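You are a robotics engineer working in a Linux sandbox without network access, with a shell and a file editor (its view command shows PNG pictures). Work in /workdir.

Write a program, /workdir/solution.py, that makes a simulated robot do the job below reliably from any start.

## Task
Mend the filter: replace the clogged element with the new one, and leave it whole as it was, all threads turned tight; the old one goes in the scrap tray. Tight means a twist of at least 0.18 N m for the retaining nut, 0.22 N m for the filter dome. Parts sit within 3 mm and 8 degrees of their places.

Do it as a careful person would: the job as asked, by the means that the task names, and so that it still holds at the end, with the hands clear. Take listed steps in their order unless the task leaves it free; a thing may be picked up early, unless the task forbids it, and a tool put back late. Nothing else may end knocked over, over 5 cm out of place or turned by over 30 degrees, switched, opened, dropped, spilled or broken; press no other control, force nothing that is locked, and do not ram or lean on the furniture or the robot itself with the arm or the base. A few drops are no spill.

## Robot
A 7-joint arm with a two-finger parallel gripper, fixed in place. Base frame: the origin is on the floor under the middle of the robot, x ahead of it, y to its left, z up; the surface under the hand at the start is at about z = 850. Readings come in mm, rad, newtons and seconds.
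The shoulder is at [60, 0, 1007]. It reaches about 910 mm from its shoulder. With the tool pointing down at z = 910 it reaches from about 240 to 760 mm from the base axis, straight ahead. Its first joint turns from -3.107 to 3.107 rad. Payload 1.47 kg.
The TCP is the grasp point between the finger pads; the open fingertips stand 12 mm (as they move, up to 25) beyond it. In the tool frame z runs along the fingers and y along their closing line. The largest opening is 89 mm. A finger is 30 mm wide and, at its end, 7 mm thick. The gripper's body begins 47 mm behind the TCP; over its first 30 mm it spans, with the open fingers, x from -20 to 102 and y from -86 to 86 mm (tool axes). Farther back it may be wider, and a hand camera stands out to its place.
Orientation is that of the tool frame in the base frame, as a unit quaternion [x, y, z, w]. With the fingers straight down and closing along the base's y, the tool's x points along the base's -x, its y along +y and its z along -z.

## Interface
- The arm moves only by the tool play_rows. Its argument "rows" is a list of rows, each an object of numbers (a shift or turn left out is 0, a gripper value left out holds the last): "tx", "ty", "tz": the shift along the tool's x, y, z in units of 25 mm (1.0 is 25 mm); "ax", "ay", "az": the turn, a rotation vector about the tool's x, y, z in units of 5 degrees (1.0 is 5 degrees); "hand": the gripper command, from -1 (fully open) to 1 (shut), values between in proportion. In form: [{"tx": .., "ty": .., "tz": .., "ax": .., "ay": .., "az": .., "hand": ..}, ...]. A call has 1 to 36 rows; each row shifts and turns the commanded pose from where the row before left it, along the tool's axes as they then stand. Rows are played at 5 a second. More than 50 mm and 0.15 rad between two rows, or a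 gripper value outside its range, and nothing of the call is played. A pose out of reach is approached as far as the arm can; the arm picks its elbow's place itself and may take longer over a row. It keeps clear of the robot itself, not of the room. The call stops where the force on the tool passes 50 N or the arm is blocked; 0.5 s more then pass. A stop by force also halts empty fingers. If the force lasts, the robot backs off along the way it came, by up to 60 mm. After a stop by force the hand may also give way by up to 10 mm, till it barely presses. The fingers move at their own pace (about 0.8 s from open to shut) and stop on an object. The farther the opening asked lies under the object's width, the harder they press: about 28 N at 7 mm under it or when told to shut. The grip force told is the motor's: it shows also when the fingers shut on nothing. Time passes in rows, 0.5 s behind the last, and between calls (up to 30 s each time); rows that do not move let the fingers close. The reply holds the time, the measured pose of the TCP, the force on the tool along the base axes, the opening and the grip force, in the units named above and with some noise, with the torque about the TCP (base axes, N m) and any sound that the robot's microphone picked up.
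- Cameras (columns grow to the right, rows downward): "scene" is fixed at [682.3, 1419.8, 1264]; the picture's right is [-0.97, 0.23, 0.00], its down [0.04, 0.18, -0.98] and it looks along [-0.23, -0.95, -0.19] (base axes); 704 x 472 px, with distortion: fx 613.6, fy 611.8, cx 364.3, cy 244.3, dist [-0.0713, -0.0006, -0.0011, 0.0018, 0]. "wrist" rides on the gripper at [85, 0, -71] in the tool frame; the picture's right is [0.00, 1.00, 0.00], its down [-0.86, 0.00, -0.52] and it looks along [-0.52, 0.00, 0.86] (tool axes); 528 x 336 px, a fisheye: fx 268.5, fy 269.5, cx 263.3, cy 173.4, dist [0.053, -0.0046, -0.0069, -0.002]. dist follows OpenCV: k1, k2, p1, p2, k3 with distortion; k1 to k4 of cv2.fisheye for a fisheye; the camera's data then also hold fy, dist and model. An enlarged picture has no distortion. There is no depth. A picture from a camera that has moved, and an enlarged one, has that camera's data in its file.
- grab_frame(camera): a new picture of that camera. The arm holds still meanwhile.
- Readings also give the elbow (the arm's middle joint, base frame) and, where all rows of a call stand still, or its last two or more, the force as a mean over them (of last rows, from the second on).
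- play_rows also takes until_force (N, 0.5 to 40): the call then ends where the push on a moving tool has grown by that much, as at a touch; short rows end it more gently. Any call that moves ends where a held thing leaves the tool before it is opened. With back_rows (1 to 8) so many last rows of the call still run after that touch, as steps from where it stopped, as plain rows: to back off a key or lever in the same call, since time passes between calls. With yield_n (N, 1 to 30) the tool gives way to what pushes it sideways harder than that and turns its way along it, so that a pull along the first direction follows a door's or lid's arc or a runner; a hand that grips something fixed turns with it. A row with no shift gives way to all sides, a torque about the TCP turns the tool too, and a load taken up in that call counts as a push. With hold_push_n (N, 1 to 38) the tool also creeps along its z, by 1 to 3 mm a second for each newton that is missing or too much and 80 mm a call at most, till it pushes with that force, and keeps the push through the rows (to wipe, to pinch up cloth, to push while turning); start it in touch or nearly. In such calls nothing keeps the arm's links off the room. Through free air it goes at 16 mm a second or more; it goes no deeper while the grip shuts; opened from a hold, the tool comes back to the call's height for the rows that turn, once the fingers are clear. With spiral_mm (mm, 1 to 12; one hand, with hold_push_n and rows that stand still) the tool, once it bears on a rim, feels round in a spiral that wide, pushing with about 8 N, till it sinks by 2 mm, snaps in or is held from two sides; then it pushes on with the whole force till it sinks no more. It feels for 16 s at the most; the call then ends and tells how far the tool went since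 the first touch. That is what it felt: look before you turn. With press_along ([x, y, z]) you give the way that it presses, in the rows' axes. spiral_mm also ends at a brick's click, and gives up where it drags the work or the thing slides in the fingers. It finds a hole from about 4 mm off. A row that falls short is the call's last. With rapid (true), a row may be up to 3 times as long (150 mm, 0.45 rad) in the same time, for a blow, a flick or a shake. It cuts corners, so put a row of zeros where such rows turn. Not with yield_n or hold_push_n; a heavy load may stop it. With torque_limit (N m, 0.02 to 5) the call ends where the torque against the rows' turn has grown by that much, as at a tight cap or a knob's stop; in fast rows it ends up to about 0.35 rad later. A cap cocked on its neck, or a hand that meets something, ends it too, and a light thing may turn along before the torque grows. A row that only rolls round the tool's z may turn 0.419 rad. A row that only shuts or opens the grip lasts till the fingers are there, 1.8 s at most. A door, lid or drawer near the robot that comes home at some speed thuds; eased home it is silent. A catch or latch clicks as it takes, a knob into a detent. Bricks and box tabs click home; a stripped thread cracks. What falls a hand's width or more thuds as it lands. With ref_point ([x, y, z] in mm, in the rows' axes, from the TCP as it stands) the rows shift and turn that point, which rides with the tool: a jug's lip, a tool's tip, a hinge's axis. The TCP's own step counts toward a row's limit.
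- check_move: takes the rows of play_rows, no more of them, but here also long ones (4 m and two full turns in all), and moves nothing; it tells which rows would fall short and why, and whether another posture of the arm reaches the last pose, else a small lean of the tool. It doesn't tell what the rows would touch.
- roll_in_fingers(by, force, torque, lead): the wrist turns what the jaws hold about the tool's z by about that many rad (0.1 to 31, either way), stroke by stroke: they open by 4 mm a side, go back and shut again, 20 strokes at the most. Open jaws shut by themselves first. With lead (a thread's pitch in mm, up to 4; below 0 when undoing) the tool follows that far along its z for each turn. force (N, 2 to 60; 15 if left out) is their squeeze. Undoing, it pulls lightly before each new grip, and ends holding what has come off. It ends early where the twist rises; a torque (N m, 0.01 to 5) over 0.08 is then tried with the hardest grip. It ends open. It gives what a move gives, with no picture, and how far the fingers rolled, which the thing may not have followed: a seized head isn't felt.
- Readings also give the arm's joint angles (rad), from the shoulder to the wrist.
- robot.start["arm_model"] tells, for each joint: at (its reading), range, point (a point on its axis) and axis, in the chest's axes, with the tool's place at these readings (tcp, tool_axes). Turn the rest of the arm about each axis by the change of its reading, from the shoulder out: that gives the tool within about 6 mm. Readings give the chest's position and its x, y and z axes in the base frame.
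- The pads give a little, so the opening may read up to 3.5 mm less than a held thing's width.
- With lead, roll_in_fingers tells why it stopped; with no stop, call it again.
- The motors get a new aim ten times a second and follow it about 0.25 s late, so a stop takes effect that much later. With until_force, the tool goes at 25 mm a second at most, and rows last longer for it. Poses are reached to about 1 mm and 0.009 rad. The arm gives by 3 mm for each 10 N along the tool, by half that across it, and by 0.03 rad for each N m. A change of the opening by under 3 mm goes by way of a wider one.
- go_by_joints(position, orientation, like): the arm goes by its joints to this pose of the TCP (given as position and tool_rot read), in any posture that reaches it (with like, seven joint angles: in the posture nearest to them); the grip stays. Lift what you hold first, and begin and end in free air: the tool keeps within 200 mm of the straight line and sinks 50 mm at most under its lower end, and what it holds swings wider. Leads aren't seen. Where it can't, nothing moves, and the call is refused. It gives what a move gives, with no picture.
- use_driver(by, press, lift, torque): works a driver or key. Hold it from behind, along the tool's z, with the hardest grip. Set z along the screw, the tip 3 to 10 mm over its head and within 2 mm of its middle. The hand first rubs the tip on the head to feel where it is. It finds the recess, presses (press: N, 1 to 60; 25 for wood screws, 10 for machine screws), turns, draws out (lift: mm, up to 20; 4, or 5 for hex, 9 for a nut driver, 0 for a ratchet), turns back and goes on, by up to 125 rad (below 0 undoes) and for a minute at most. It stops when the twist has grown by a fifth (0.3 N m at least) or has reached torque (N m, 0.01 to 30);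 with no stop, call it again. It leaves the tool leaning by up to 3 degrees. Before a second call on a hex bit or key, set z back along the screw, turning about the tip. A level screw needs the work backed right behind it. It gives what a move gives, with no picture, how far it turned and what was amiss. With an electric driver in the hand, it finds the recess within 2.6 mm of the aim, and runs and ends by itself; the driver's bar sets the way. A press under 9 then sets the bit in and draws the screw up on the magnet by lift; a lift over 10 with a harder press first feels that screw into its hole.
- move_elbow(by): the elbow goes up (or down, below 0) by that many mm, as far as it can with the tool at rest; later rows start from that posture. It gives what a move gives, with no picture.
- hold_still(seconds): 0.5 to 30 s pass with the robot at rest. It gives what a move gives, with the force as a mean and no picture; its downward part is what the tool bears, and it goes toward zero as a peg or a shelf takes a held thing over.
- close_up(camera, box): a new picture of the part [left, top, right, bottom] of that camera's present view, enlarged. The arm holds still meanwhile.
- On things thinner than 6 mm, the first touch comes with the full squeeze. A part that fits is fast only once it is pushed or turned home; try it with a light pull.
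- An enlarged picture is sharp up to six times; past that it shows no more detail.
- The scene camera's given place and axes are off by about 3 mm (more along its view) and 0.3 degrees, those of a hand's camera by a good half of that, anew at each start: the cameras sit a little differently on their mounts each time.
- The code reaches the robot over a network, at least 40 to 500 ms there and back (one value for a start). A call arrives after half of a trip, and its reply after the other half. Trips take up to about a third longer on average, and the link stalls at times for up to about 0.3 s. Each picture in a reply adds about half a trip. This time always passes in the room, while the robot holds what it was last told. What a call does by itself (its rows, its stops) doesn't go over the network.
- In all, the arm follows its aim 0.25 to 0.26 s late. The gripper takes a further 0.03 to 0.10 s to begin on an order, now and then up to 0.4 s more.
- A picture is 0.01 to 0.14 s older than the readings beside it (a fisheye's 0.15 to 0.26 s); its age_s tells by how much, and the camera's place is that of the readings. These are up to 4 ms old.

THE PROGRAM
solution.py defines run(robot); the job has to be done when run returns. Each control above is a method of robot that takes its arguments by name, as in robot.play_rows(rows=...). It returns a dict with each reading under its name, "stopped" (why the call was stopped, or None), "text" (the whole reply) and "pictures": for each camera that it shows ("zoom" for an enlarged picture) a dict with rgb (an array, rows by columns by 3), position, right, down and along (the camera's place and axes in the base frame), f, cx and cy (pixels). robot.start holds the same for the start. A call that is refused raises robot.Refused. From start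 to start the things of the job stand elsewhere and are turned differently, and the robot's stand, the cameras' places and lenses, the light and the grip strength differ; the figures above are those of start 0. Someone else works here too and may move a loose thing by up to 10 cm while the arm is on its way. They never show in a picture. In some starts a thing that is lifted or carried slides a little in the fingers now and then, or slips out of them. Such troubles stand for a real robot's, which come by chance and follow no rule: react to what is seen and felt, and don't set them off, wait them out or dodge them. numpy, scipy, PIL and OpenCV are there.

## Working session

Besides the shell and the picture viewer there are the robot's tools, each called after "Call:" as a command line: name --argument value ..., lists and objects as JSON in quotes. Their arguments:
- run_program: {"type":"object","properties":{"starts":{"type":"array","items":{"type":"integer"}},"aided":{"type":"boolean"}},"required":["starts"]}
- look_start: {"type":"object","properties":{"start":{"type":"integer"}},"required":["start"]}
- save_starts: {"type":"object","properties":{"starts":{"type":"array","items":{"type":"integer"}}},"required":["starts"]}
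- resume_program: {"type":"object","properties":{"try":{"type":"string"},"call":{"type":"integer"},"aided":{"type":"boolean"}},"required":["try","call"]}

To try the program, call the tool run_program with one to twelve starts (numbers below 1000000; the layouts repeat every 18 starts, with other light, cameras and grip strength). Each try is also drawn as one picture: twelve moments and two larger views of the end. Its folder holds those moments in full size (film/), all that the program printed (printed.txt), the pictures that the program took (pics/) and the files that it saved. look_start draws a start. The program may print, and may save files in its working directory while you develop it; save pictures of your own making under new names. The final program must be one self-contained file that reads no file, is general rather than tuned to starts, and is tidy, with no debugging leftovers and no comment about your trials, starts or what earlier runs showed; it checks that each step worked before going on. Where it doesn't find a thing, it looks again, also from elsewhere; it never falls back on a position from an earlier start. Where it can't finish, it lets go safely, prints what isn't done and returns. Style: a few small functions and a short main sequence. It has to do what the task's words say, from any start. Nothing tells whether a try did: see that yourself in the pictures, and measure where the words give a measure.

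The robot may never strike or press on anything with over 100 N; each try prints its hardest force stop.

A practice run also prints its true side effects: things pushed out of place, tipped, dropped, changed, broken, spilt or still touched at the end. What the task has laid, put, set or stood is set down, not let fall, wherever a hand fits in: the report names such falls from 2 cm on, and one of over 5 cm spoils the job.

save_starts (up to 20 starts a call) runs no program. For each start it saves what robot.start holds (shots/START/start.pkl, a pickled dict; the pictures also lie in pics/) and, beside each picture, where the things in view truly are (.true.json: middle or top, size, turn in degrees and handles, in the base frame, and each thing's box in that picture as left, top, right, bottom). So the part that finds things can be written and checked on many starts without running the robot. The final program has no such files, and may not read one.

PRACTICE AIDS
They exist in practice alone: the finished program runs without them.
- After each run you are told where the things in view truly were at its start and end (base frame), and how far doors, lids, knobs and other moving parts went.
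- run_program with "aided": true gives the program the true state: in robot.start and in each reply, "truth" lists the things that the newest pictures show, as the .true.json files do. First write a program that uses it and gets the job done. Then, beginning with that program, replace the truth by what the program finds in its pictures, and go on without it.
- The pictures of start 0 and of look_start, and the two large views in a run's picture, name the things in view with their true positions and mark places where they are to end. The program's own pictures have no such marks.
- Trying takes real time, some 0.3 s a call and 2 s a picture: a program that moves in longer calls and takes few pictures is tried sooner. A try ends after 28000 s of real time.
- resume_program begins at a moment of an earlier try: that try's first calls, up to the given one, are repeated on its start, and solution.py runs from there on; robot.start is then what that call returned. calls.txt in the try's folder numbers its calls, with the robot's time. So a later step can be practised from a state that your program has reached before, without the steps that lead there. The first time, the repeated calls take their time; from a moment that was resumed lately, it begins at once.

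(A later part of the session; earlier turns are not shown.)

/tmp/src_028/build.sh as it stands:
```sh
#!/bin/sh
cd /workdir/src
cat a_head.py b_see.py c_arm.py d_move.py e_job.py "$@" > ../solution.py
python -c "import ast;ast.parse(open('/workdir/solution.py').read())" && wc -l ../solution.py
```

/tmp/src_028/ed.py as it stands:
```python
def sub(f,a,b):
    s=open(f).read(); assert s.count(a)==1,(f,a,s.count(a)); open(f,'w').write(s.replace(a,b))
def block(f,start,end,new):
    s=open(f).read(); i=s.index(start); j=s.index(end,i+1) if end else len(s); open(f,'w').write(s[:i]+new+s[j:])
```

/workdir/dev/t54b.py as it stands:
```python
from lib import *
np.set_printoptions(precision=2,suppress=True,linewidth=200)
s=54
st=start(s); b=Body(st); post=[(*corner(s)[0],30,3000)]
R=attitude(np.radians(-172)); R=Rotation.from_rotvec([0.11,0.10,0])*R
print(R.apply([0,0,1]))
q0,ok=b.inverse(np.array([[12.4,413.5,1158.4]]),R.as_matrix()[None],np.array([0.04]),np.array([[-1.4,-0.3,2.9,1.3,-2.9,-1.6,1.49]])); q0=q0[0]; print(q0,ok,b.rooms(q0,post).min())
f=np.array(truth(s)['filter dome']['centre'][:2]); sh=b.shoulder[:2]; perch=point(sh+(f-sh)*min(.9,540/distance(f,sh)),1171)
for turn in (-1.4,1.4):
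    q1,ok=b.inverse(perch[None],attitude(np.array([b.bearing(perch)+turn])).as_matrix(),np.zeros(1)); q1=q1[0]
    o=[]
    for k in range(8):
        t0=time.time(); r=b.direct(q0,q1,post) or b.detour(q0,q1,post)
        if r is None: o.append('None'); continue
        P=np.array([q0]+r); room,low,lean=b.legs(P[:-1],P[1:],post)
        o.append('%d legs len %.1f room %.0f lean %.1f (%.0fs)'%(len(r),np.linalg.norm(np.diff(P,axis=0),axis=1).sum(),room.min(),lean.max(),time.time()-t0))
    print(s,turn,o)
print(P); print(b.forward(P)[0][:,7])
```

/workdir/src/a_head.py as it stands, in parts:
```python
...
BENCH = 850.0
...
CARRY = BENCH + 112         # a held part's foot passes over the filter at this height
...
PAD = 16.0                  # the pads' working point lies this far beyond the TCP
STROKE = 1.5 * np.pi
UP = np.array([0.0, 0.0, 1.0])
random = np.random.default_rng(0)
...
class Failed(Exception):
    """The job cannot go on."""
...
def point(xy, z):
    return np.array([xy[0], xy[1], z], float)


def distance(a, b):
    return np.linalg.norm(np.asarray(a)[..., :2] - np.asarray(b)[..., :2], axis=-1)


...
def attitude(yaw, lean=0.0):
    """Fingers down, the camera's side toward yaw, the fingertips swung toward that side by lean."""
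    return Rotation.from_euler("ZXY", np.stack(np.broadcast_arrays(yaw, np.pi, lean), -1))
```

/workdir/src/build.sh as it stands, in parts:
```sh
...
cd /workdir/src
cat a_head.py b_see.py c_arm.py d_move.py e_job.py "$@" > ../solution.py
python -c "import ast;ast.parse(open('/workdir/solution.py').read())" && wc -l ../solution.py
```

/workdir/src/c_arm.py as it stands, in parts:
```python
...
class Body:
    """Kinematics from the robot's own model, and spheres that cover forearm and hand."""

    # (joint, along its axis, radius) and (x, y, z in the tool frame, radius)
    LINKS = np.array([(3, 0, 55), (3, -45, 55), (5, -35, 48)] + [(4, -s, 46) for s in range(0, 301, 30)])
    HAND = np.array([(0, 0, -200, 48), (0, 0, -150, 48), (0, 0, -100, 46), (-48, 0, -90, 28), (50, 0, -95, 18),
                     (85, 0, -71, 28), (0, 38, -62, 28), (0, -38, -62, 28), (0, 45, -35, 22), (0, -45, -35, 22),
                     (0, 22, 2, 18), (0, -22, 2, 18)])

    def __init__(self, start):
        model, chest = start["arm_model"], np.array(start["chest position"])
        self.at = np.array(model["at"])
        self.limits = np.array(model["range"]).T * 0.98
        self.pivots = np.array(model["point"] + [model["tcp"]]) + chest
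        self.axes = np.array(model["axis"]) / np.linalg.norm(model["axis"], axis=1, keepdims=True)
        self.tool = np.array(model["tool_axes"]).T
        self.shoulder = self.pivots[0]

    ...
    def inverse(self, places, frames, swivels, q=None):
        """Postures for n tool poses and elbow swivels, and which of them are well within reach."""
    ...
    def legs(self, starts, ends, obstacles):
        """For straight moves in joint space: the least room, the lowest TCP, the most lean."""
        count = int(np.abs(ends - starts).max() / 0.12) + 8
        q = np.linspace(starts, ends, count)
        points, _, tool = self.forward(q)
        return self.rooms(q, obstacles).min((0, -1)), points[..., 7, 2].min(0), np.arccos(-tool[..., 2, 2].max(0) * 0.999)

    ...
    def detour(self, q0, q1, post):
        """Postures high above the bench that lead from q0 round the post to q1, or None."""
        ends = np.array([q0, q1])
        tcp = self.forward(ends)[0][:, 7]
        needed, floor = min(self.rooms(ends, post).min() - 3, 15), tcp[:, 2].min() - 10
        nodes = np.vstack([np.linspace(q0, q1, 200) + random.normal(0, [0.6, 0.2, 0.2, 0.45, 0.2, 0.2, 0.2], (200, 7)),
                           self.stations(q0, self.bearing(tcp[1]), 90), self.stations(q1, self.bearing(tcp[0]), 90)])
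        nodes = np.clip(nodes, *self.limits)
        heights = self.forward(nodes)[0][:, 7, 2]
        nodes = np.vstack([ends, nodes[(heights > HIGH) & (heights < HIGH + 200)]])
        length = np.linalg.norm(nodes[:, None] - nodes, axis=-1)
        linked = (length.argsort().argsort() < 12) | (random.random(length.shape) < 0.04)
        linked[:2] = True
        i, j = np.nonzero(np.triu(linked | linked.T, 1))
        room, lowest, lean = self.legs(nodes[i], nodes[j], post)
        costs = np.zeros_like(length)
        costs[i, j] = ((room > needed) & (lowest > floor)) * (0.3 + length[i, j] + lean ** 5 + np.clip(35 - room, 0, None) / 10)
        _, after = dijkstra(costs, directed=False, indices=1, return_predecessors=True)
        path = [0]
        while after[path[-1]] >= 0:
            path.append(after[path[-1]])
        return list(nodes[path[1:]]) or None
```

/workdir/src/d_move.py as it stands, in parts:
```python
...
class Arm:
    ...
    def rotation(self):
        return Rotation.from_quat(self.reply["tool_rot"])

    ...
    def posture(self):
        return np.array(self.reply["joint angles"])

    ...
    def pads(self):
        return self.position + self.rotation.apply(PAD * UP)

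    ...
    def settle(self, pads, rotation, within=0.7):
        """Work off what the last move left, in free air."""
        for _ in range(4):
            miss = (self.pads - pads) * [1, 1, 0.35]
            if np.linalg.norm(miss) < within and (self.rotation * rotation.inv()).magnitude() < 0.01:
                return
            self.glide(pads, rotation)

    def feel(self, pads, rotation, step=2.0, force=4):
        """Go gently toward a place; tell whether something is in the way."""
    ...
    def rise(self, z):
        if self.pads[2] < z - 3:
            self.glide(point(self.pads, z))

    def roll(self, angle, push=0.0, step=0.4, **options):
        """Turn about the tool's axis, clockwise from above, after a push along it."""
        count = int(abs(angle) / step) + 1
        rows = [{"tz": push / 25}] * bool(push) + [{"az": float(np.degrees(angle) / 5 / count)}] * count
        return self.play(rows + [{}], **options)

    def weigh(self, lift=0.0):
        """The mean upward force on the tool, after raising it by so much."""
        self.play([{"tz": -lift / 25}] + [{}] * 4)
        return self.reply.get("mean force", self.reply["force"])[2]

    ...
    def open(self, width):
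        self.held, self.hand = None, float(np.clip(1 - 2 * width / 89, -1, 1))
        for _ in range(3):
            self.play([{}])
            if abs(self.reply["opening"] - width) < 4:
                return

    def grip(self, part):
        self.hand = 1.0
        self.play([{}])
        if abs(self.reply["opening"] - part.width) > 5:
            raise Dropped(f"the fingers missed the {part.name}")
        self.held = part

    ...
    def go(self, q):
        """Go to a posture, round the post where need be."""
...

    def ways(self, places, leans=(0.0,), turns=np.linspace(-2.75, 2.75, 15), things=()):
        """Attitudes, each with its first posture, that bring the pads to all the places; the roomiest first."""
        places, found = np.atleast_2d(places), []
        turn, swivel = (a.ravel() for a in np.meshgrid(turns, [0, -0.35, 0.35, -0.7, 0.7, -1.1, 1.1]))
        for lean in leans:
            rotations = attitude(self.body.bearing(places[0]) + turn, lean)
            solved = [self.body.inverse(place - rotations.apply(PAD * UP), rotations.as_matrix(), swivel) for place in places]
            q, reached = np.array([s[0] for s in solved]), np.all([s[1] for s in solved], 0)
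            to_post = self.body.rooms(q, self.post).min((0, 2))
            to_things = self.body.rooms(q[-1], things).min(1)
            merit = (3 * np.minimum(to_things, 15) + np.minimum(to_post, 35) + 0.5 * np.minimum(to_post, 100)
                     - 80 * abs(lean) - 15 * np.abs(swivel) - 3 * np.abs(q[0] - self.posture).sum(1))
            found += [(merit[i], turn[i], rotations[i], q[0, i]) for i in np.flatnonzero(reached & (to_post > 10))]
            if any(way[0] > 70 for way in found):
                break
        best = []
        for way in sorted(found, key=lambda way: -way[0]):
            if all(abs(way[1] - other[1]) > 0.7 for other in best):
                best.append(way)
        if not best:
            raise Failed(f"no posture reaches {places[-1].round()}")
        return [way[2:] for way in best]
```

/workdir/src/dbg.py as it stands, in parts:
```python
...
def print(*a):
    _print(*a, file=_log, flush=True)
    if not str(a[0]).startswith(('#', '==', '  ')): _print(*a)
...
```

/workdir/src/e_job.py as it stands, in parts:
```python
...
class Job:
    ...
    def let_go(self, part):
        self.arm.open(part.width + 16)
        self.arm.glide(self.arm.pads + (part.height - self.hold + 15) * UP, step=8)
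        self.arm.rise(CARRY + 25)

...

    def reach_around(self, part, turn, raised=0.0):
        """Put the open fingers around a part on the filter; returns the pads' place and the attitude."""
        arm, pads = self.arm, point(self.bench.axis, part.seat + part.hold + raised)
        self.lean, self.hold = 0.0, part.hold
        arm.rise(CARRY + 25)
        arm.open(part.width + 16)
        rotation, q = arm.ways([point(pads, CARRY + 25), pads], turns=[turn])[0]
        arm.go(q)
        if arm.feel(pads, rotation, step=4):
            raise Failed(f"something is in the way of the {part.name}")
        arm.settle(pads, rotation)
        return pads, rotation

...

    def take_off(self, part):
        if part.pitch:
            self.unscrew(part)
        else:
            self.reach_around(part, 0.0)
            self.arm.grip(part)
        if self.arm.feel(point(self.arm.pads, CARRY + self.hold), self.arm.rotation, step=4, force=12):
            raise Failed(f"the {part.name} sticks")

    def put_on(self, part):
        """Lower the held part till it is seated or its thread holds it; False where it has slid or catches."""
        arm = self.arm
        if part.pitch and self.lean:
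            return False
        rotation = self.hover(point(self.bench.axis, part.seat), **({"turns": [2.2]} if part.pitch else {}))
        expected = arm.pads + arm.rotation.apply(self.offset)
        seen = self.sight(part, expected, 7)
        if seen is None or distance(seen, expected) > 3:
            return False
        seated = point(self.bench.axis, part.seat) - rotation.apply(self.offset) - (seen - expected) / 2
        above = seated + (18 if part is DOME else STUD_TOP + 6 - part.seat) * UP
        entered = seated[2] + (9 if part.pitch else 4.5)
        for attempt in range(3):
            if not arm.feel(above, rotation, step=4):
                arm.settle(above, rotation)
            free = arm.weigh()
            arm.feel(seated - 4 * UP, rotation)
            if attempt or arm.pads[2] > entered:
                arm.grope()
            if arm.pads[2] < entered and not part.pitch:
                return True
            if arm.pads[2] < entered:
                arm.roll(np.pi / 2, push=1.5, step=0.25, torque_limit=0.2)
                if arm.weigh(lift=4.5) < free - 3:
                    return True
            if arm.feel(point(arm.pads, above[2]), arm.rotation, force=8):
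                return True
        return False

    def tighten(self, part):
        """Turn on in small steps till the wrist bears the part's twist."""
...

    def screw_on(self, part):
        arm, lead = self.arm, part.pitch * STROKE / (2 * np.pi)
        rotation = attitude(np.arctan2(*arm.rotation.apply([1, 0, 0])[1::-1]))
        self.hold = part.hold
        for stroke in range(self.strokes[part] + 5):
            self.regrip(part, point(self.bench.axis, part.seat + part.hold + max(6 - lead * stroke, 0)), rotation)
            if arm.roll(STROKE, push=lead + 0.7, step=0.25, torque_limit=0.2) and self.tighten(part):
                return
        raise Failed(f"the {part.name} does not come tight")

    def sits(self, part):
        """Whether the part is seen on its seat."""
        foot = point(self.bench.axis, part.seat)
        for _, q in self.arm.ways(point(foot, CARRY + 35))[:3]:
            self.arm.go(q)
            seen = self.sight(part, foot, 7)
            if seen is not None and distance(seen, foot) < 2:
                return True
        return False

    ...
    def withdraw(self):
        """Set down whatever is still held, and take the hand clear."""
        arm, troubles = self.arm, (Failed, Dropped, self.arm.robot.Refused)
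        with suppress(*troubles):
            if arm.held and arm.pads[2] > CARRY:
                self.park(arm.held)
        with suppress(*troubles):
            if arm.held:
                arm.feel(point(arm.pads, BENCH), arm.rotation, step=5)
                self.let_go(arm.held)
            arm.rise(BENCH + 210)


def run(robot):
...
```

```bash
cd /workdir/src; cat > /tmp/e.py <<'E'
from ed import *
f='c_arm.py'
sub(f,'room, lowest, lean = self.legs(nodes[i], nodes[j], post)','room, lowest, lean = self.legs(nodes[i], nodes[j], post + [self.BEHIND])')
sub(f,'''(0, -22, 2, 18)])
''','''(0, -22, 2, 18)])
    BEHIND = (-3000, 0, 2680, 3000)     # the unseen room behind the robot, as an obstacle
''')
E
PYTHONPATH=. python /tmp/e.py; cd ../dev; python t54b.py | grep legs;  python t54.py 54 2>&1 | cut -c1-330 | grep legs; cd ../src;  ./build.sh dbg.py
```

```text
54 -1.4 ['5 legs len 9.6 room 15 lean 1.7 (2s)', '5 legs len 9.4 room 15 lean 1.6 (1s)', '4 legs len 10.8 room 15 lean 1.9 (2s)', '6 legs len 10.3 room 15 lean 1.3 (2s)', '5 legs len 9.5 room 13 lean 1.6 (2s)', '5 legs len 9.2 room 15 lean 1.5 (3s)', '8 legs len 10.6 room 15 lean 1.4 (2s)', '6 legs len 9.5 room 15 lean 1.5 (1s)']
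54 1.4 ['5 legs len 10.5 room 15 lean 1.5 (1s)', '7 legs len 13.3 room 15 lean 1.5 (3s)', 'None', 'None', '5 legs len 10.6 room 15 lean 1.7 (2s)', '6 legs len 11.5 room 15 lean 1.6 (2s)', '6 legs len 11.6 room 15 lean 1.5 (3s)', '6 legs len 10.8 room 15 lean 1.6 (1s)']
54 -1.4 ['5 legs len 8.8 room 22 lean 1.7 (2s)', '5 legs len 10.3 room 22 lean 1.8 (1s)', '6 legs len 12.6 room 22 lean 1.7 (2s)', 'None', '6 legs len 15.0 room 16 lean 1.6 (3s)']
54 1.4 ['4 legs len 9.9 room 22 lean 1.5 (2s)', '5 legs len 12.2 room 18 lean 1.6 (3s)', '6 legs len 9.7 room 22 lean 1.5 (1s)', '6 legs len 10.8 room 22 lean 1.5 (2s)', '6 legs len 10.9 room 22 lean 1.6 (2s)']
999 ../solution.py
```

Call:
run_program --starts '[54,11]' --aided true

```text
start 54: the program ran to its end; ended at 75 s after 33 calls; force stops 0; side effects: none; picture: runs/031_start54/film.png
truly, at the start (base frame, mm): new element middle [459.0, 417.0, 870.0], turned 35.0 degrees; retaining nut middle [495.0, 325.0, 943.0], turned -135.0 degrees; filter dome middle [495.0, 325.0, 922.0], turned -135.0 degrees; clogged element middle [495.0, 325.0, 916.0], turned -135.0 degrees; scrap tray middle [414.0, 216.0, 864.0], turned -135.0 degrees
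truly, at the end (base frame, mm): new element middle [459.0, 417.0, 870.0], turned 35.0 degrees; retaining nut middle [495.0, 325.0, 943.0], turned -135.0 degrees; filter dome middle [495.0, 325.0, 922.0], turned -135.0 degrees; clogged element middle [495.0, 325.0, 916.0], turned -135.0 degrees
Stopped: there is no clear way past the post. Not done: find the filter and its parts; take the dome off; take the nut off; put the clogged element in the tray; fit the new element; screw the nut on; screw the dome on.

start 11: the program ran to its end; ended at 463 s after 237 calls; force stops 0; side effects: vac nut is still touched; picture: runs/031_start11/film.png
truly, at the start (base frame, mm): new element middle [417.0, 391.0, 870.0], turned -18.0 degrees; retaining nut middle [389.0, 290.0, 943.0], turned -135.0 degrees; filter dome middle [389.0, 290.0, 922.0], turned -135.0 degrees; clogged element middle [389.0, 290.0, 916.0], turned -135.0 degrees; vac scrap top [308.0, 180.0, 854.0], turned -135.0 degrees; leaflet middle [558.0, 90.0, 983.0], turned -148.0 degrees; scrap tray middle [308.0, 180.0, 864.0], turned -135.0 degrees
truly, at the end (base frame, mm): new element middle [389.0, 290.0, 916.0], turned -24.0 degrees; retaining nut middle [389.0, 290.0, 949.0], turned -97.0 degrees; filter dome middle [309.0, 359.0, 888.0], turned -130.0 degrees; clogged element middle [309.0, 183.0, 874.0], turned -140.0 degrees; vac scrap top [308.0, 180.0, 854.0], turned -135.0 degrees; scrap tray middle [308.0, 180.0, 864.0], turned -135.0 degrees; leaflet middle [558.0, 90.0, 983.0], turned -148.0 degrees
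Stopped: stopped in row 20: the arm was blocked (forearm on something outside); the commanded pose is now the measured one. Not done: screw the nut on; screw the dome on.
```

```bash
cd /workdir/runs; tail -n +12 031_start54/log.txt | cut -c1-220 | grep -v "== detour" | awk '!/detour None/ || c++<3' | head -24; echo; tail -n 26 031_start11/log.txt | cut -c1-250; grep find_post 031_start11/log.txt
```

```text
  -> detour None
#6 go_b0  t12.6 [20.4, 411.2, 1139.0] y-172 l[-77  71] F[-0.3, -0.1, -0.2] T-0.02 o0.0 g22.8 j7 1.40 sw 0.16 room 26 
#7 play4  t13.9 [20.8, 411.2, 1148.9] y-172 l[-73  79] F[-0.1, 0.9, -0.6] T0.0 o0.0 g22.8 j7 1.49 sw 0.03 room 19 out of reach, approached as far as the arm can: row 2 (row 2: joint 3, 5, 6 at its end (1 is at the should
  -> detour None
#8 go_b0  t15.9 [10.9, 419.3, 1145.1] y-173 l[-98 100] F[-0.4, -0.1, 0.1] T0.03 o0.0 g22.9 j7 1.44 sw 0.14 room 28 
#9 play3  t17.0 [11.5, 418.1, 1154.8] y-173 l[-104  102] F[0.2, 0.6, 0.5] T-0.01 o0.0 g22.7 j7 1.50 sw 0.04 room 22 out of reach, approached as far as the arm can: row 1 (row 1: joint 3, 6 at its end (1 is at the shoulde
  -> detour None
#10 play3  t19.0 [11.2, 417.3, 1155.5] y-173 l[-106  101] F[-0.4, 0.2, 0.3] T-0.01 o0.0 g22.9 j7 1.50 sw 0.04 room 22 out of reach, approached as far as the arm can: row 1 (row 1: joint 3, 6 at its end (1 is at the shoul
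#11 play3  t20.8 [11.2, 416.5, 1156.6] y-173 l[-106  101] F[-0.5, 0.7, 0.1] T0.01 o0.0 g22.1 j7 1.50 sw 0.04 room 22 out of reach, approached as far as the arm can: row 1 (row 1: joint 3, 6 at its end (1 is at the should
  -> detour 6
#12 go_b0  t23.4 [-134.2, 464.3, 1161.1] y-160 l[-460  377] F[0.6, -0.2, -0.9] T0.04 o0.0 g22.6 j7 1.34 sw 0.13 room 65 
#13 go_b0  t25.0 [-228.3, 500.8, 1216.0] y-155 l[-645  613] F[-1.3, 0.0, 0.5] T-0.01 o0.0 g22.4 j7 1.25 sw 0.05 room 77 
#14 go_b0  t26.8 [-265.7, 528.4, 1361.7] y-149 l[-545  838] F[0.5, 0.2, 0.9] T0.03 o0.0 g22.5 j7 1.18 sw -0.02 room 103 
#15 go_by_joints REFUSED it found no way there; nothing moved [-219.70382213339147, 534.9094668565666, 1426.601380115837] like [-0.69  0.15  2.77  1.64 -1.4   0.28  1.12] from [-0.78  0.03  2.71  1.58 -1.81 -0.23  1.18]
  -> detour 5
#16 go_by_joints REFUSED it found no way there; nothing moved [-141.86378429186067, 501.4254802252401, 1402.6598121934987] like [-0.34  0.37  2.63  1.69 -1.1   0.85  1.01] from [-0.78  0.03  2.71  1.58 -1.81 -0.23  1.18]
  -> detour 5
#17 go_b0  t35.0 [-192.2, 558.9, 1416.9] y-160 l[-263  964] F[-0.4, -0.7, 0.5] T-0.02 o0.0 g22.8 j7 1.03 sw -0.07 room 95 
#18 go_b0  t36.5 [-106.7, 568.6, 1419.7] y163 l[ 27 996] F[-0.5, -0.3, -0.5] T0.01 o0.0 g23.4 j7 0.91 sw -0.14 room 88 
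#19 go_b0  t37.9 [-37.6, 549.0, 1373.5] y109 l[199 913] F[1.0, -0.3, -0.1] T-0.02 o0.0 g22.6 j7 0.76 sw -0.19 room 67 
#20 go_b0  t39.5 [-4.3, 494.0, 1302.7] y91 l[226 702] F[-0.2, -0.2, 0.6] T-0.02 o0.0 g22.7 j7 0.62 sw -0.25 room 53 
#21 go_b0  t41.0 [-6.6, 405.4, 1236.0] y90 l[128 387] F[0.6, 0.1, -0.1] T0.02 o0.0 g22.8 j7 0.49 sw -0.30 room 47 
#22 go_b0  t42.5 [-27.2, 288.1, 1198.4] y99 l[-2  7] F[0.3, -0.1, -0.7] T-0.01 o0.0 g22.7 j7 0.36 sw -0.37 room 49 
#23 go_by_joints REFUSED it found no way there; nothing moved [-77.71450979855817, 164.7614169888387, 1226.897717124592] like [-0.5   0.71  2.98  1.85 -0.12  1.99 -0.46] from [-0.73  0.54  2.81  1.82 -0.17  1.82  0.36]

  -> pick retaining nut True
  -> fetch retaining nut True
== put_on retaining nut
#221 play9  t434.2 [489.2, 347.7, 989.1] y39 l[-1  2] F[0.4, 0.3, -0.1] T-0.02 o30.5 g27.9 j7 0.00 sw -0.00 room 163 
      TRUTH retaining nut [489.0, 348.0, 971.0] tilt 0
#222 go_b0  t437.5 [388.1, 290.5, 988.3] y167 l[ 4 -2] F[-0.1, 0.1, 0.1] T0.0 o30.5 g27.5 j7 -2.21 sw 0.02 room 159 
      TRUTH retaining nut [388.0, 291.0, 971.0] tilt 0
#223 close_up
  -> fit_rings retaining nut foot [387.94 290.5  963.1 ] d [0.  0.6] fit 0.69
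#224 play5 {'until_force': 4} t439.5 [389.5, 290.4, 974.9] y168 l[-6  3] F[-0.3, -0.4, 0.1] T-0.01 o30.5 g27.9 j7 -2.22 sw 0.01 room 160 
#225 play5  t441.2 [389.5, 290.5, 975.0] y168 l[-6  3] F[0.02, -0.07, -0.14] T0.05 o30.5 g28.2 j7 -2.22 sw 0.01 room 160 
#226 play10 {'until_force': 4} t443.1 [389.7, 289.7, 966.8] y167 l[-6  1] F[-0.8, -0.2, 0.4] T-0.04 o30.5 g28.5 j7 -2.21 sw 0.01 room 161 stopped in row 6: the force on the tool changed by as much as was asked; the commanded pose now lies on the ro
#227 play6 {'until_force': 4} t444.2 [389.7, 289.7, 966.8] y167 l[-6  3] F[-0.8, -0.1, -0.3] T-0.05 o30.5 g28.2 j7 -2.21 sw 0.01 room 161 stopped in row 2: the force on the tool changed by as much as was asked; the commanded pose now lies on the ro
#228 play9 {'torque_limit': 0.2} t446.7 [388.8, 289.4, 966.7] y77 l[-2 -1] F[-2.5, -2.6, 2.8] T0.03 o30.5 g28.1 j7 -0.65 sw 0.02 room 158 
#229 play5  t448.4 [388.8, 289.5, 966.8] y77 l[ 1 -4] F[-1.05, -1.88, -6.5] T-0.03 o30.5 g27.7 j7 -0.65 sw 0.02 room 158 
  -> put_on retaining nut True
== screw_on retaining nut
#230 play1  t450.7 [388.8, 289.5, 966.9] y77 l[ 5 -3] F[-0.3, -0.32, -0.56] T0.01 o41.8 g0.0 j7 -0.64 sw 0.02 room 158 
#231 play2  t451.8 [388.7, 289.5, 966.7] y77 l[ 3 -3] F[0.24, 0.03, 0.39] T-0.04 o41.8 g0.1 j7 -0.64 sw 0.02 room 158 
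#232 play2  t452.8 [389.3, 291.1, 970.1] y77 l[-6  1] F[0.0, 0.5, 0.1] T0.02 o41.8 g0.0 j7 -0.65 sw 0.02 room 158 
#233 play2  t453.9 [389.4, 289.8, 968.1] y77 l[3 3] F[-0.5, 0.3, -0.7] T0.0 o41.8 g0.0 j7 -0.65 sw 0.02 room 158 
#234 play2  t455.0 [388.2, 290.7, 968.4] y77 l[3 3] F[0.2, 0.9, -0.5] T0.01 o41.8 g0.0 j7 -0.65 sw 0.02 room 157 
#235 play1  t456.2 [388.8, 290.3, 968.5] y77 l[6 2] F[1.52, -0.3, -0.15] T-0.02 o30.4 g28.6 j7 -0.64 sw 0.02 room 158 
#236 play21 {'torque_limit': 0.2} t461.4 [388.8, 289.3, 968.6] y-164 l[-18  26] F[0.0, 2.6, 0.0] T0.04 o30.4 g27.0 j7 3.06 sw 0.71 room 7 out of reach, approached as far as the arm can: row 19 (row 19: the arm would meet the robot's body; short by ; 
Stopped: stopped in row 20: the arm was blocked (forearm on something outside); the commanded pose is now the measured one. Not done: screw the nut on; screw the dome on.
#237 play22 {'until_force': 4} t462.5 [388.9, 289.0, 968.5] y-164 l[-27  37] F[-2.5, 4.3, 0.1] T0.02 o30.9 g27.8 j7 3.05 sw 0.72 room 5 the forearm leant on something, up to 53 N; stopped in row 2: the arm was blocked (forearm on something outside); 
  -> find_post [[  30.5  292.3   30.  3000. ]]
```

```bash
cd /workdir/runs; grep -A60 "^#23" 031_start54/log.txt | cut -c1-200 | grep -v "== detour" | sed 's/it found no way there; nothing moved//; s/\(\.[0-9][0-9]\)[0-9]*/\1/g' | head -34
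```

```text
#23 go_by_joints REFUSED  [-77.71, 164.76, 1226.89] like [-0.5   0.71  2.98  1.85 -0.12  1.99 -0.46] from [-0.73  0.54  2.81  1.82 
  -> detour 3
#24 go_by_joints REFUSED  [-121.94, 226.46, 1235.23] like [-0.64  0.46  2.99  1.68 -0.07  1.92  2.33] from [-0.73  0.54  2.81  1.8
  -> detour 4
#25 go_by_joints REFUSED  [-18.20, 188.44, 1266.66] like [-0.77  0.65  2.98  1.67 -0.12  2.11  0.18] from [-0.73  0.54  2.81  1.8
  -> detour 3
#26 go_by_joints REFUSED  [7.67, 209.70, 1216.50] like [-0.99  0.72  2.99  1.89 -0.11  1.96  2.7 ] from [-0.73  0.54  2.81  1.82
  -> detour None
  -> detour 3
#27 go_by_joints REFUSED  [53.23, 125.24, 1208.86] like [-0.99  0.72  2.99  1.88 -0.13  2.33  0.09] from [-0.73  0.54  2.81  1.8
  -> detour 3
#28 go_by_joints REFUSED  [-33.76, 163.26, 1249.34] like [-0.61  0.73  2.98  1.77 -0.13  2.09  2.9 ] from [-0.73  0.54  2.81  1.8
  -> detour 4
#29 go_by_joints REFUSED  [-27.99, 178.06, 1215.23] like [-0.73  0.77  2.99  1.92 -0.12  1.99  1.53] from [-0.73  0.54  2.81  1.8
  -> detour 4
#30 go_by_joints REFUSED  [-164.57, 92.47, 1212.40] like [-0.15  0.65  2.9   1.88  0.08  1.9   0.72] from [-0.73  0.54  2.81  1.8
  -> detour None
  -> detour 4
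#31 go_by_joints REFUSED  [-40.32, 253.15, 1253.84] like [-0.83  0.49  2.94  1.63 -0.1   1.99  2.8 ] from [-0.73  0.54  2.81  1.82
  -> detour 4
#32 go_by_joints REFUSED  [-36.38, 128.36, 1253.52] like [-0.7   0.75  2.94  1.77  0.08  2.16  0.65] from [-0.73  0.54  2.81  1.82
  -> detour 4
#33 go_by_joints REFUSED  [-131.77, 218.06, 1204.93] like [-0.4   0.54  2.88  1.82 -0.14  1.84 -1.07] from [-0.73  0.54  2.81  1.8
Stopped: there is no clear way past the post. Not done: find the filter and its parts; take the dome off; take the nut off; put the clogged element in the tray; fit the new element; screw the nut on; 
```

```bash
cd /workdir/src; cat > /tmp/e.py <<'E'
from ed import *
f='c_arm.py'
sub(f,'nodes = np.clip(nodes, *self.limits)\n','nodes = np.clip(nodes, *(0.9 * self.limits))\n')
sub(f,'''    BEHIND = (-3000, 0, 2680, 3000)     # the unseen room behind the robot, as an obstacle
''','''    BEHIND = [(-3000, 0, 2680, 3000), (-170, 0, 70, 3000)]      # the unseen room behind the robot, and its mast
''')
sub(f,'post + [self.BEHIND])','post + self.BEHIND)')
f='d_move.py'
sub(f,'''        if self.pads[2] < z - 3:
''','''        """Go straight up, unless the wrist is bent backward and has no room to."""
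        if self.pads[2] < z - 3 and self.posture[5] > 0:
''')
sub(f,'''        count = int(abs(angle) / step) + 1
''','''        angle = np.clip(angle, *(0.95 * self.body.limits[:, 6] - self.posture[6]))
        count = int(abs(angle) / step) + 1
''')
f='e_job.py'
sub(f,'''        rotation = attitude(np.arctan2(*arm.rotation.apply([1, 0, 0])[1::-1]))
''','''        rotation = attitude(np.arctan2(*arm.rotation.apply([1, 0, 0])[1::-1]) + arm.posture[6] + 2.2)
''')
block(f,'''        with suppress(*troubles):
            if arm.held:
''','''def run''','''        with suppress(*troubles):
            if arm.held and distance(arm.pads, self.bench.axis) > 10:
                arm.feel(point(arm.pads, BENCH), arm.rotation, step=5)
        with suppress(*troubles):
            if arm.held:
                self.let_go(arm.held)
            arm.rise(BENCH + 210)


''')
E
PYTHONPATH=. python /tmp/e.py; cd ../dev; python t54.py 54 8 23 2>&1 | cut -c1-330 | grep legs; cd ../src;  ./build.sh dbg.py; grep -n "screw_on" -A6 ../runs/028_start3/log.txt | cut -c1-150 | head -8;  grep -E "play2[0-9] \{'torque|play1[0-9]  " ../runs/020_start2/log.txt | cut -c1-170 | sed -n '1,4p;40,44p'
```

```text
54 -1.4 ['5 legs len 10.7 room 22 lean 1.9 (6s)', 'None', '7 legs len 11.8 room 22 lean 1.4 (1s)', 'None', '6 legs len 10.3 room 22 lean 1.5 (2s)']
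54 1.4 ['7 legs len 8.6 room 22 lean 1.4 (4s)', '6 legs len 10.5 room 20 lean 1.8 (3s)', 'None', 'None', 'None']
8 -1.4 ['2 legs len 3.5 room 25 lean 0.0 (10s)', '2 legs len 3.6 room 25 lean 0.0 (12s)', '2 legs len 3.5 room 25 lean 0.3 (5s)', '2 legs len 3.6 room 25 lean 0.1 (9s)', '2 legs len 3.5 room 24 lean 0.3 (13s)']
8 1.4 ['2 legs len 1.9 room 25 lean 0.0 (3s)', '2 legs len 1.9 room 25 lean 0.0 (6s)', '2 legs len 1.6 room 25 lean 0.0 (3s)', '2 legs len 1.6 room 25 lean 0.0 (7s)', '2 legs len 1.5 room 25 lean 0.1 (5s)']
23 -1.4 ['2 legs len 3.5 room 25 lean 0.1 (13s)', '2 legs len 3.5 room 25 lean 0.1 (5s)', '2 legs len 3.6 room 25 lean 0.1 (5s)', '2 legs len 3.5 room 25 lean 0.1 (10s)', '2 legs len 3.5 room 25 lean 0.1 (9s)']
23 1.4 ['4 legs len 0.9 room 23 lean 0.1 (0s)', '4 legs len 0.9 room 23 lean 0.1 (0s)', '4 legs len 0.9 room 23 lean 0.1 (0s)', '4 legs len 0.9 room 23 lean 0.1 (0s)', '4 legs len 0.9 room 23 lean 0.1 (0s)']
1003 ../solution.py
342:== screw_on retaining nut
343-#228 play1  t510.1 [601.6, 290.1, 966.9] y155 l[-7 -3] F[-0.5, -0.13, -0.3] T0.0 o41.7 g0.0 j7 -2.04 sw -0.33 room 126 
344-#229 play2  t511.2 [601.6, 290.0, 966.8] y155 l[-7 -3] F[-0.11, -0.22, 0.07] T0.0 o41.7 g0.1 j7 -2.04 sw -0.33 room 126 
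345-#230 play1  t512.5 [601.6, 290.0, 966.8] y155 l[-7 -3] F[-0.21, -0.08, 0.04] T0.03 o30.2 g28.2 j7 -2.04 sw -0.33 room 126 
346-#231 play21 {'torque_limit': 0.2} t517.4 [601.2, 290.6, 965.9] y-115 l[-8 -3] F[1.2, -0.5, -1.6] T0.01 o30.2 g28.0 j7 2.44 sw 0.09 room 58 
347-#232 play1  t518.5 [601.6, 290.9, 968.3] y-115 l[-6 -2] F[-0.34, 0.04, -0.85] T0.0 o41.4 g0.1 j7 2.44 sw 0.09 room 58 
348-#233 play13  t521.8 [602.4, 290.7, 968.2] y155 l[-6 -7] F[0.0, 0.1, 0.6] T0.0 o41.4 g0.0 j7 -2.05 sw -0.32 room 123 
--
#43 play13  t80.3 [565.1, 324.8, 944.4] y-93 l[-1 -1] F[0.0, 0.1, 0.3] T0.0 o66.0 g0.0 j7 2.20 sw 0.01 room 109 
#49 play13  t92.8 [565.4, 325.2, 945.7] y-94 l[1 1] F[0.4, 0.0, -0.4] T-0.03 o66.1 g0.1 j7 2.19 sw 0.02 room 108 
#55 play13  t105.5 [564.7, 325.2, 947.2] y-94 l[-1  1] F[0.2, 0.2, -0.7] T0.0 o66.2 g0.0 j7 2.20 sw 0.02 room 107 
#81 play13  t173.4 [566.1, 325.9, 964.5] y-93 l[3 6] F[-0.8, -0.2, 0.2] T-0.02 o41.6 g0.0 j7 2.19 sw 0.02 room 108 
```

```bash
cd /workdir/runs; for d in 020_* 028_* 031_start11; do python - $d <<'E'
import sys,re
d=sys.argv[1]; out=[]; prev=None
for l in open(d+'/log.txt'):
    m=re.search(r'^#(\d+) (\w+) .*j7 (\S+) sw (\S+) room (\S+)',l)
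    if not m: continue
    cur=tuple(map(float,m.groups()[2:]))
    if prev and m[2].startswith('play') and abs(cur[0]-prev[0])>3: out.append((cur[2],prev,cur))
    prev=cur
if out: o=sorted(out)[0]; print(d,'min room',o[1],'->',o[2], ' first',out[0][1],out[0][2])
E
done
```

```text
020_start0 min room (-2.17, -0.03, 132.0) -> (2.44, 0.12, 104.0)  first (2.19, 0.01, 125.0) (-2.4, -0.15, 157.0)
020_start14 min room (2.2, -0.0, 212.0) -> (-2.4, -0.16, 206.0)  first (2.2, -0.0, 213.0) (-2.4, -0.16, 208.0)
020_start2 min room (-2.2, -0.01, 113.0) -> (2.29, 0.38, 41.0)  first (2.19, 0.01, 109.0) (-2.27, -0.41, 174.0)
020_start5 min room (-2.19, -0.0, 156.0) -> (2.52, 0.0, 155.0)  first (2.22, -0.02, 159.0) (-2.48, -0.04, 163.0)
020_start7 min room (-2.4, -0.15, 162.0) -> (2.2, 0.0, 130.0)  first (2.18, 0.01, 128.0) (-2.41, -0.15, 161.0)
028_start1 min room (-2.41, -0.17, 167.0) -> (2.22, -0.01, 135.0)  first (2.19, 0.0, 133.0) (-2.41, -0.16, 166.0)
028_start10 min room (-2.42, -0.13, 142.0) -> (2.19, 0.0, 118.0)  first (2.2, 0.01, 117.0) (-2.4, -0.16, 148.0)
028_start11 min room (-2.54, 0.03, 157.0) -> (2.16, 0.06, 150.0)  first (2.19, 0.0, 162.0) (-2.52, -0.0, 163.0)
028_start12 min room (-2.38, -0.2, 133.0) -> (2.2, 0.0, 92.0)  first (2.18, 0.02, 89.0) (-2.38, -0.2, 133.0)
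028_start13 min room (-2.53, 0.02, 152.0) -> (2.16, 0.06, 144.0)  first (2.19, 0.01, 156.0) (-2.51, -0.0, 157.0)
028_start15 min room (-2.3, -0.38, 184.0) -> (2.19, 0.02, 125.0)  first (2.19, 0.02, 125.0) (-2.28, -0.4, 190.0)
028_start16 min room (-2.31, -0.34, 210.0) -> (2.21, -0.0, 172.0)  first (2.21, 0.01, 171.0) (-2.29, -0.35, 210.0)
028_start3 min room (-2.05, -0.3, 121.0) -> (2.44, 0.11, 55.0)  first (2.37, -0.29, 122.0) (-2.05, -0.95, 192.0)
028_start4 min room (-1.96, -1.04, 214.0) -> (2.39, -0.28, 132.0)  first (2.41, -0.31, 141.0) (-1.94, -1.06, 214.0)
028_start6 min room (-2.18, -0.02, 155.0) -> (2.34, 0.29, 103.0)  first (2.19, 0.01, 149.0) (-2.29, -0.36, 205.0)
028_start8 min room (-2.3, -0.35, 213.0) -> (2.2, 0.0, 187.0)  first (2.2, -0.0, 189.0) (-2.29, -0.36, 213.0)
031_start11 min room (-0.64, 0.02, 158.0) -> (3.06, 0.71, 7.0)  first (2.19, 0.01, 160.0) (-2.52, 0.0, 162.0)
```

```bash
cd /workdir/src; cat > /tmp/e.py <<'E'
from ed import *
f='d_move.py'
sub(f,'''things=()):
        """Attitudes, each with its first posture, that bring the pads to all the places; the roomiest first."""
''','''things=(), swing=0.0):
        """Attitudes, each with its first posture, that bring the pads to all the places; the roomiest first.

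        The elbow swings aside while the tool rolls: room is kept for so much swing at the last place.
        """
''')
sub(f,'''            solved = [self.body.inverse(place - rotations.apply(PAD * UP), rotations.as_matrix(), swivel) for place in places]
''','''            solved = [self.body.inverse(place - rotations.apply(PAD * UP), rotations.as_matrix(), swivel + swung)
                      for place, swung in [(place, 0) for place in places] + [(places[-1], swing)] * bool(swing)]
''')
f='e_job.py'
block(f,'    def reach_around','    def take_off','''    def reach_around(self, part, **options):
        """Put the open fingers around a part on the filter."""
        arm, pads = self.arm, point(self.bench.axis, part.seat + part.hold)
        self.lean, self.hold = 0.0, part.hold
        arm.rise(CARRY + 25)
        arm.open(part.width + 16)
        rotation, q = arm.ways([point(pads, CARRY + 25), pads], **options)[0]
        arm.go(q)
        if arm.feel(pads, rotation, step=4):
            raise Failed(f"something is in the way of the {part.name}")
        arm.settle(pads, rotation)

    def regrip(self, part, raised, wrist):
        """Let go, roll the last joint back to an angle, and grip the part where it stands over its seat."""
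        arm = self.arm
        arm.open(part.width + 12)
        arm.roll(wrist - arm.posture[6])
        upright = attitude(np.arctan2(*arm.rotation.apply([1, 0, 0])[1::-1]))
        arm.settle(point(self.bench.axis, part.seat + part.hold + raised), upright, 0.9)
        arm.grip(part)

    def unscrew(self, part):
        """Undo the part stroke by stroke till a light pull lifts it."""
        arm, lead = self.arm, part.pitch * STROKE / (2 * np.pi)
        self.reach_around(part, turns=[-WRIST], swing=-0.5)
        free = arm.weigh()
        arm.grip(part)
        for stroke in range(1, 16):
            if arm.roll(-STROKE, push=-lead - 0.5, torque_limit=1.5):
                raise Failed(f"the {part.name} does not turn")
            if arm.weigh(lift=2.0) > free - 2.5 and not arm.feel(arm.pads + 8 * UP, arm.rotation):
                self.strokes.setdefault(part, stroke)
                return
            self.regrip(part, lead * stroke, WRIST)
        raise Failed(f"the {part.name} does not come off")

''')
sub(f,'self.reach_around(part, 0.0)','self.reach_around(part, turns=[0.0])')
sub(f,'''{"turns": [2.2]} if''','''{"turns": [WRIST], "swing": 0.5} if''')
block(f,'    def screw_on','    def sits','''    def screw_on(self, part):
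        arm, lead = self.arm, part.pitch * STROKE / (2 * np.pi)
        self.hold = part.hold
        for stroke in range(self.strokes[part] + 5):
            self.regrip(part, max(5.5 - lead * stroke, 0), -WRIST)
            if arm.roll(STROKE, push=lead + 0.7, step=0.25, torque_limit=0.2) and self.tighten(part):
                return
        raise Failed(f"the {part.name} does not come tight")

''')
sub('a_head.py','STROKE = 1.5 * np.pi\n','''WRIST = 2.2                 # a stroke begins with the last joint this far from its middle
STROKE = 2 * WRIST
''')
E
PYTHONPATH=. python /tmp/e.py; ./build.sh dbg.py
```

```text
1004 ../solution.py
```

Call:
run_program --starts '[54,11,12,3]' --aided true

```text
start 54: the program ran to its end; ended at 8 s after 2 calls; force stops 0; side effects: none; picture: runs/032_start54/film.png
truly, at the start (base frame, mm): new element middle [459.0, 417.0, 870.0], turned 35.0 degrees; retaining nut middle [495.0, 325.0, 943.0], turned -135.0 degrees; filter dome middle [495.0, 325.0, 922.0], turned -135.0 degrees; clogged element middle [495.0, 325.0, 916.0], turned -135.0 degrees; scrap tray middle [414.0, 216.0, 864.0], turned -135.0 degrees
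truly, at the end (base frame, mm): new element middle [459.0, 417.0, 870.0], turned 35.0 degrees; retaining nut middle [495.0, 325.0, 943.0], turned -135.0 degrees; filter dome middle [495.0, 325.0, 922.0], turned -135.0 degrees; clogged element middle [495.0, 325.0, 916.0], turned -135.0 degrees
Stopped: there is no clear way past the post. Not done: find the filter and its parts; take the dome off; take the nut off; put the clogged element in the tray; fit the new element; screw the nut on; screw the dome on.

start 11: the program ran to its end; ended at 723 s after 373 calls; force stops 0; side effects: none; picture: runs/032_start11/film.png
truly, at the start (base frame, mm): new element middle [417.0, 391.0, 870.0], turned -18.0 degrees; retaining nut middle [389.0, 290.0, 943.0], turned -135.0 degrees; filter dome middle [389.0, 290.0, 922.0], turned -135.0 degrees; clogged element middle [389.0, 290.0, 916.0], turned -135.0 degrees; vac scrap top [308.0, 180.0, 854.0], turned -135.0 degrees; leaflet middle [558.0, 90.0, 983.0], turned -148.0 degrees; scrap tray middle [308.0, 180.0, 864.0], turned -135.0 degrees
truly, at the end (base frame, mm): new element middle [389.0, 289.0, 916.0], turned -24.0 degrees; retaining nut middle [389.0, 290.0, 943.0], turned 72.0 degrees; filter dome middle [389.0, 290.0, 922.0], turned 140.0 degrees; clogged element middle [308.0, 182.0, 874.0], turned -141.0 degrees; vac scrap top [308.0, 180.0, 854.0], turned -135.0 degrees; scrap tray middle [308.0, 180.0, 864.0], turned -135.0 degrees; leaflet middle [558.0, 90.0, 983.0], turned -148.0 degrees
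The filter is mended.

start 12: the program ran to its end; ended at 659 s after 312 calls; force stops 0; side effects: none; picture: runs/032_start12/film.png
truly, at the start (base frame, mm): new element middle [545.0, 394.0, 870.0], turned 75.0 degrees; retaining nut middle [530.0, 290.0, 943.0], turned -135.0 degrees; filter dome middle [530.0, 290.0, 922.0], turned -135.0 degrees; clogged element middle [530.0, 290.0, 916.0], turned -135.0 degrees; vac scrap top [449.0, 180.0, 854.0], turned -135.0 degrees; scrap tray middle [449.0, 180.0, 864.0], turned -135.0 degrees; leaflet middle [703.0, 97.0, 983.0], turned -121.0 degrees
truly, at the end (base frame, mm): new element middle [531.0, 290.0, 916.0], turned 67.0 degrees; retaining nut middle [530.0, 290.0, 943.0], turned 76.0 degrees; filter dome middle [530.0, 290.0, 922.0], turned 109.0 degrees; clogged element middle [451.0, 182.0, 874.0], turned -139.0 degrees; vac scrap top [449.0, 180.0, 854.0], turned -135.0 degrees; scrap tray middle [449.0, 180.0, 864.0], turned -135.0 degrees; leaflet middle [703.0, 97.0, 983.0], turned -121.0 degrees
The filter is mended.

start 3: the program ran to its end; ended at 715 s after 337 calls; force stops 0; side effects: none; picture: runs/032_start3/film.png
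truly, at the start (base frame, mm): new element middle [602.0, 435.0, 870.0], turned 121.0 degrees; retaining nut middle [601.0, 290.0, 943.0], turned -135.0 degrees; filter dome middle [601.0, 290.0, 922.0], turned -135.0 degrees; clogged element middle [601.0, 290.0, 916.0], turned -135.0 degrees; vac scrap top [477.0, 380.0, 854.0], turned 122.0 degrees; leaflet middle [741.0, 140.0, 983.0], turned -131.0 degrees; scrap tray middle [477.0, 380.0, 864.0], turned 122.0 degrees
truly, at the end (base frame, mm): new element middle [601.0, 290.0, 916.0], turned 156.0 degrees; retaining nut middle [601.0, 290.0, 943.0], turned -158.0 degrees; filter dome middle [417.0, 255.0, 888.0], turned -53.0 degrees; clogged element middle [478.0, 381.0, 874.0], turned -99.0 degrees; vac scrap top [477.0, 380.0, 854.0], turned 122.0 degrees; scrap tray middle [477.0, 380.0, 864.0], turned 122.0 degrees; leaflet middle [741.0, 140.0, 983.0], turned -131.0 degrees
Stopped: there is no clear way past the post. Not done: screw the dome on.
```

```bash
cd /workdir/runs; grep -E "free_spot \[|find_post" 032_start3/log.txt; tail -n 75 032_start3/log.txt | cut -c1-220 | grep -v "== detour" | awk '!/detour None/ || c++<3' | tail -n 22
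```

```text
  -> find_post [[ 264.5  279.6   30.  3000. ]]
  -> free_spot [508.53 214.7 ]
  -> free_spot [483.53 139.7 ]
  -> free_spot [411.03 264.7 ]
  -> free_spot [221.03 404.7 ]
  -> free_spot [416.03 254.7 ]
      TRUTH filter dome [151.0, 212.0, 1214.0] tilt 7
#326 go_b0  t692.8 [322.0, 74.7, 1269.0] y-91 l[110  19] F[0.1, 1.4, -0.4] T-0.01 o52.7 g27.5 j7 2.36 sw -0.93 room 108 
      TRUTH filter dome [324.0, 74.0, 1252.0] tilt 6
#327 go_b0  t694.7 [317.8, -168.2, 1313.0] y-125 l[ 145 -233] F[1.3, 0.1, 0.7] T-0.01 o52.7 g27.3 j7 2.08 sw -0.89 room 313 
      TRUTH filter dome [320.0, -173.0, 1296.0] tilt 16
#328 go_b0  t696.5 [464.1, 7.6, 1180.8] y-90 l[141 -70] F[-0.3, 0.4, -0.5] T0.02 o52.7 g27.8 j7 2.07 sw -0.80 room 229 
      TRUTH filter dome [467.0, 6.0, 1164.0] tilt 9
#329 go_b0  t698.2 [416.0, 255.3, 1017.2] y-55 l[1 2] F[-0.2, -0.5, -0.5] T-0.02 o52.7 g27.7 j7 2.02 sw -0.66 room 66 
      TRUTH filter dome [416.0, 255.0, 1000.0] tilt 0
#330 grab_frame
  -> is_free True
== set_down filter dome
#331 play21 {'until_force': 4} t703.4 [415.4, 254.1, 921.8] y-55 l[1 2] F[-1.1, 0.8, 0.1] T0.01 o52.7 g27.7 j7 2.05 sw -0.61 room 66 
      TRUTH filter dome [416.0, 254.0, 904.0] tilt 0
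#332 play13 {'until_force': 4} t706.2 [416.1, 255.2, 905.4] y-55 l[-4 -7] F[-0.5, 0.4, 0.8] T0.01 o52.7 g27.6 j7 2.06 sw -0.60 room 66 stopped in row 10: the force on the tool changed by as much as was asked; the command
#333 play5 {'until_force': 4} t707.5 [416.2, 255.3, 905.4] y-55 l[-4 -7] F[0.5, 0.8, 0.7] T-0.02 o52.7 g27.5 j7 2.06 sw -0.59 room 67 stopped in row 3: the force on the tool changed by as much as was asked; the commanded
#334 play1  t708.6 [416.1, 255.3, 905.4] y-55 l[1 2] F[0.14, -0.03, 0.4] T-0.01 o69.6 g0.1 j7 2.06 sw -0.60 room 66 
#335 play8  t710.9 [416.7, 254.3, 956.8] y-55 l[1 2] F[0.3, -0.4, -0.5] T0.02 o69.6 g0.1 j7 2.03 sw -0.62 room 67 
#336 play5  t712.6 [416.8, 255.0, 1003.1] y-55 l[1 2] F[0.6, 0.2, -0.6] T0.0 o69.6 g0.1 j7 2.00 sw -0.63 room 67 
  -> set_down filter dome True
  -> park filter dome None
#337 play6  t714.5 [416.4, 253.5, 1077.1] y-55 l[1 2] F[0.2, 0.3, 0.6] T0.0 o69.6 g0.1 j7 1.98 sw -0.66 room 66 
```

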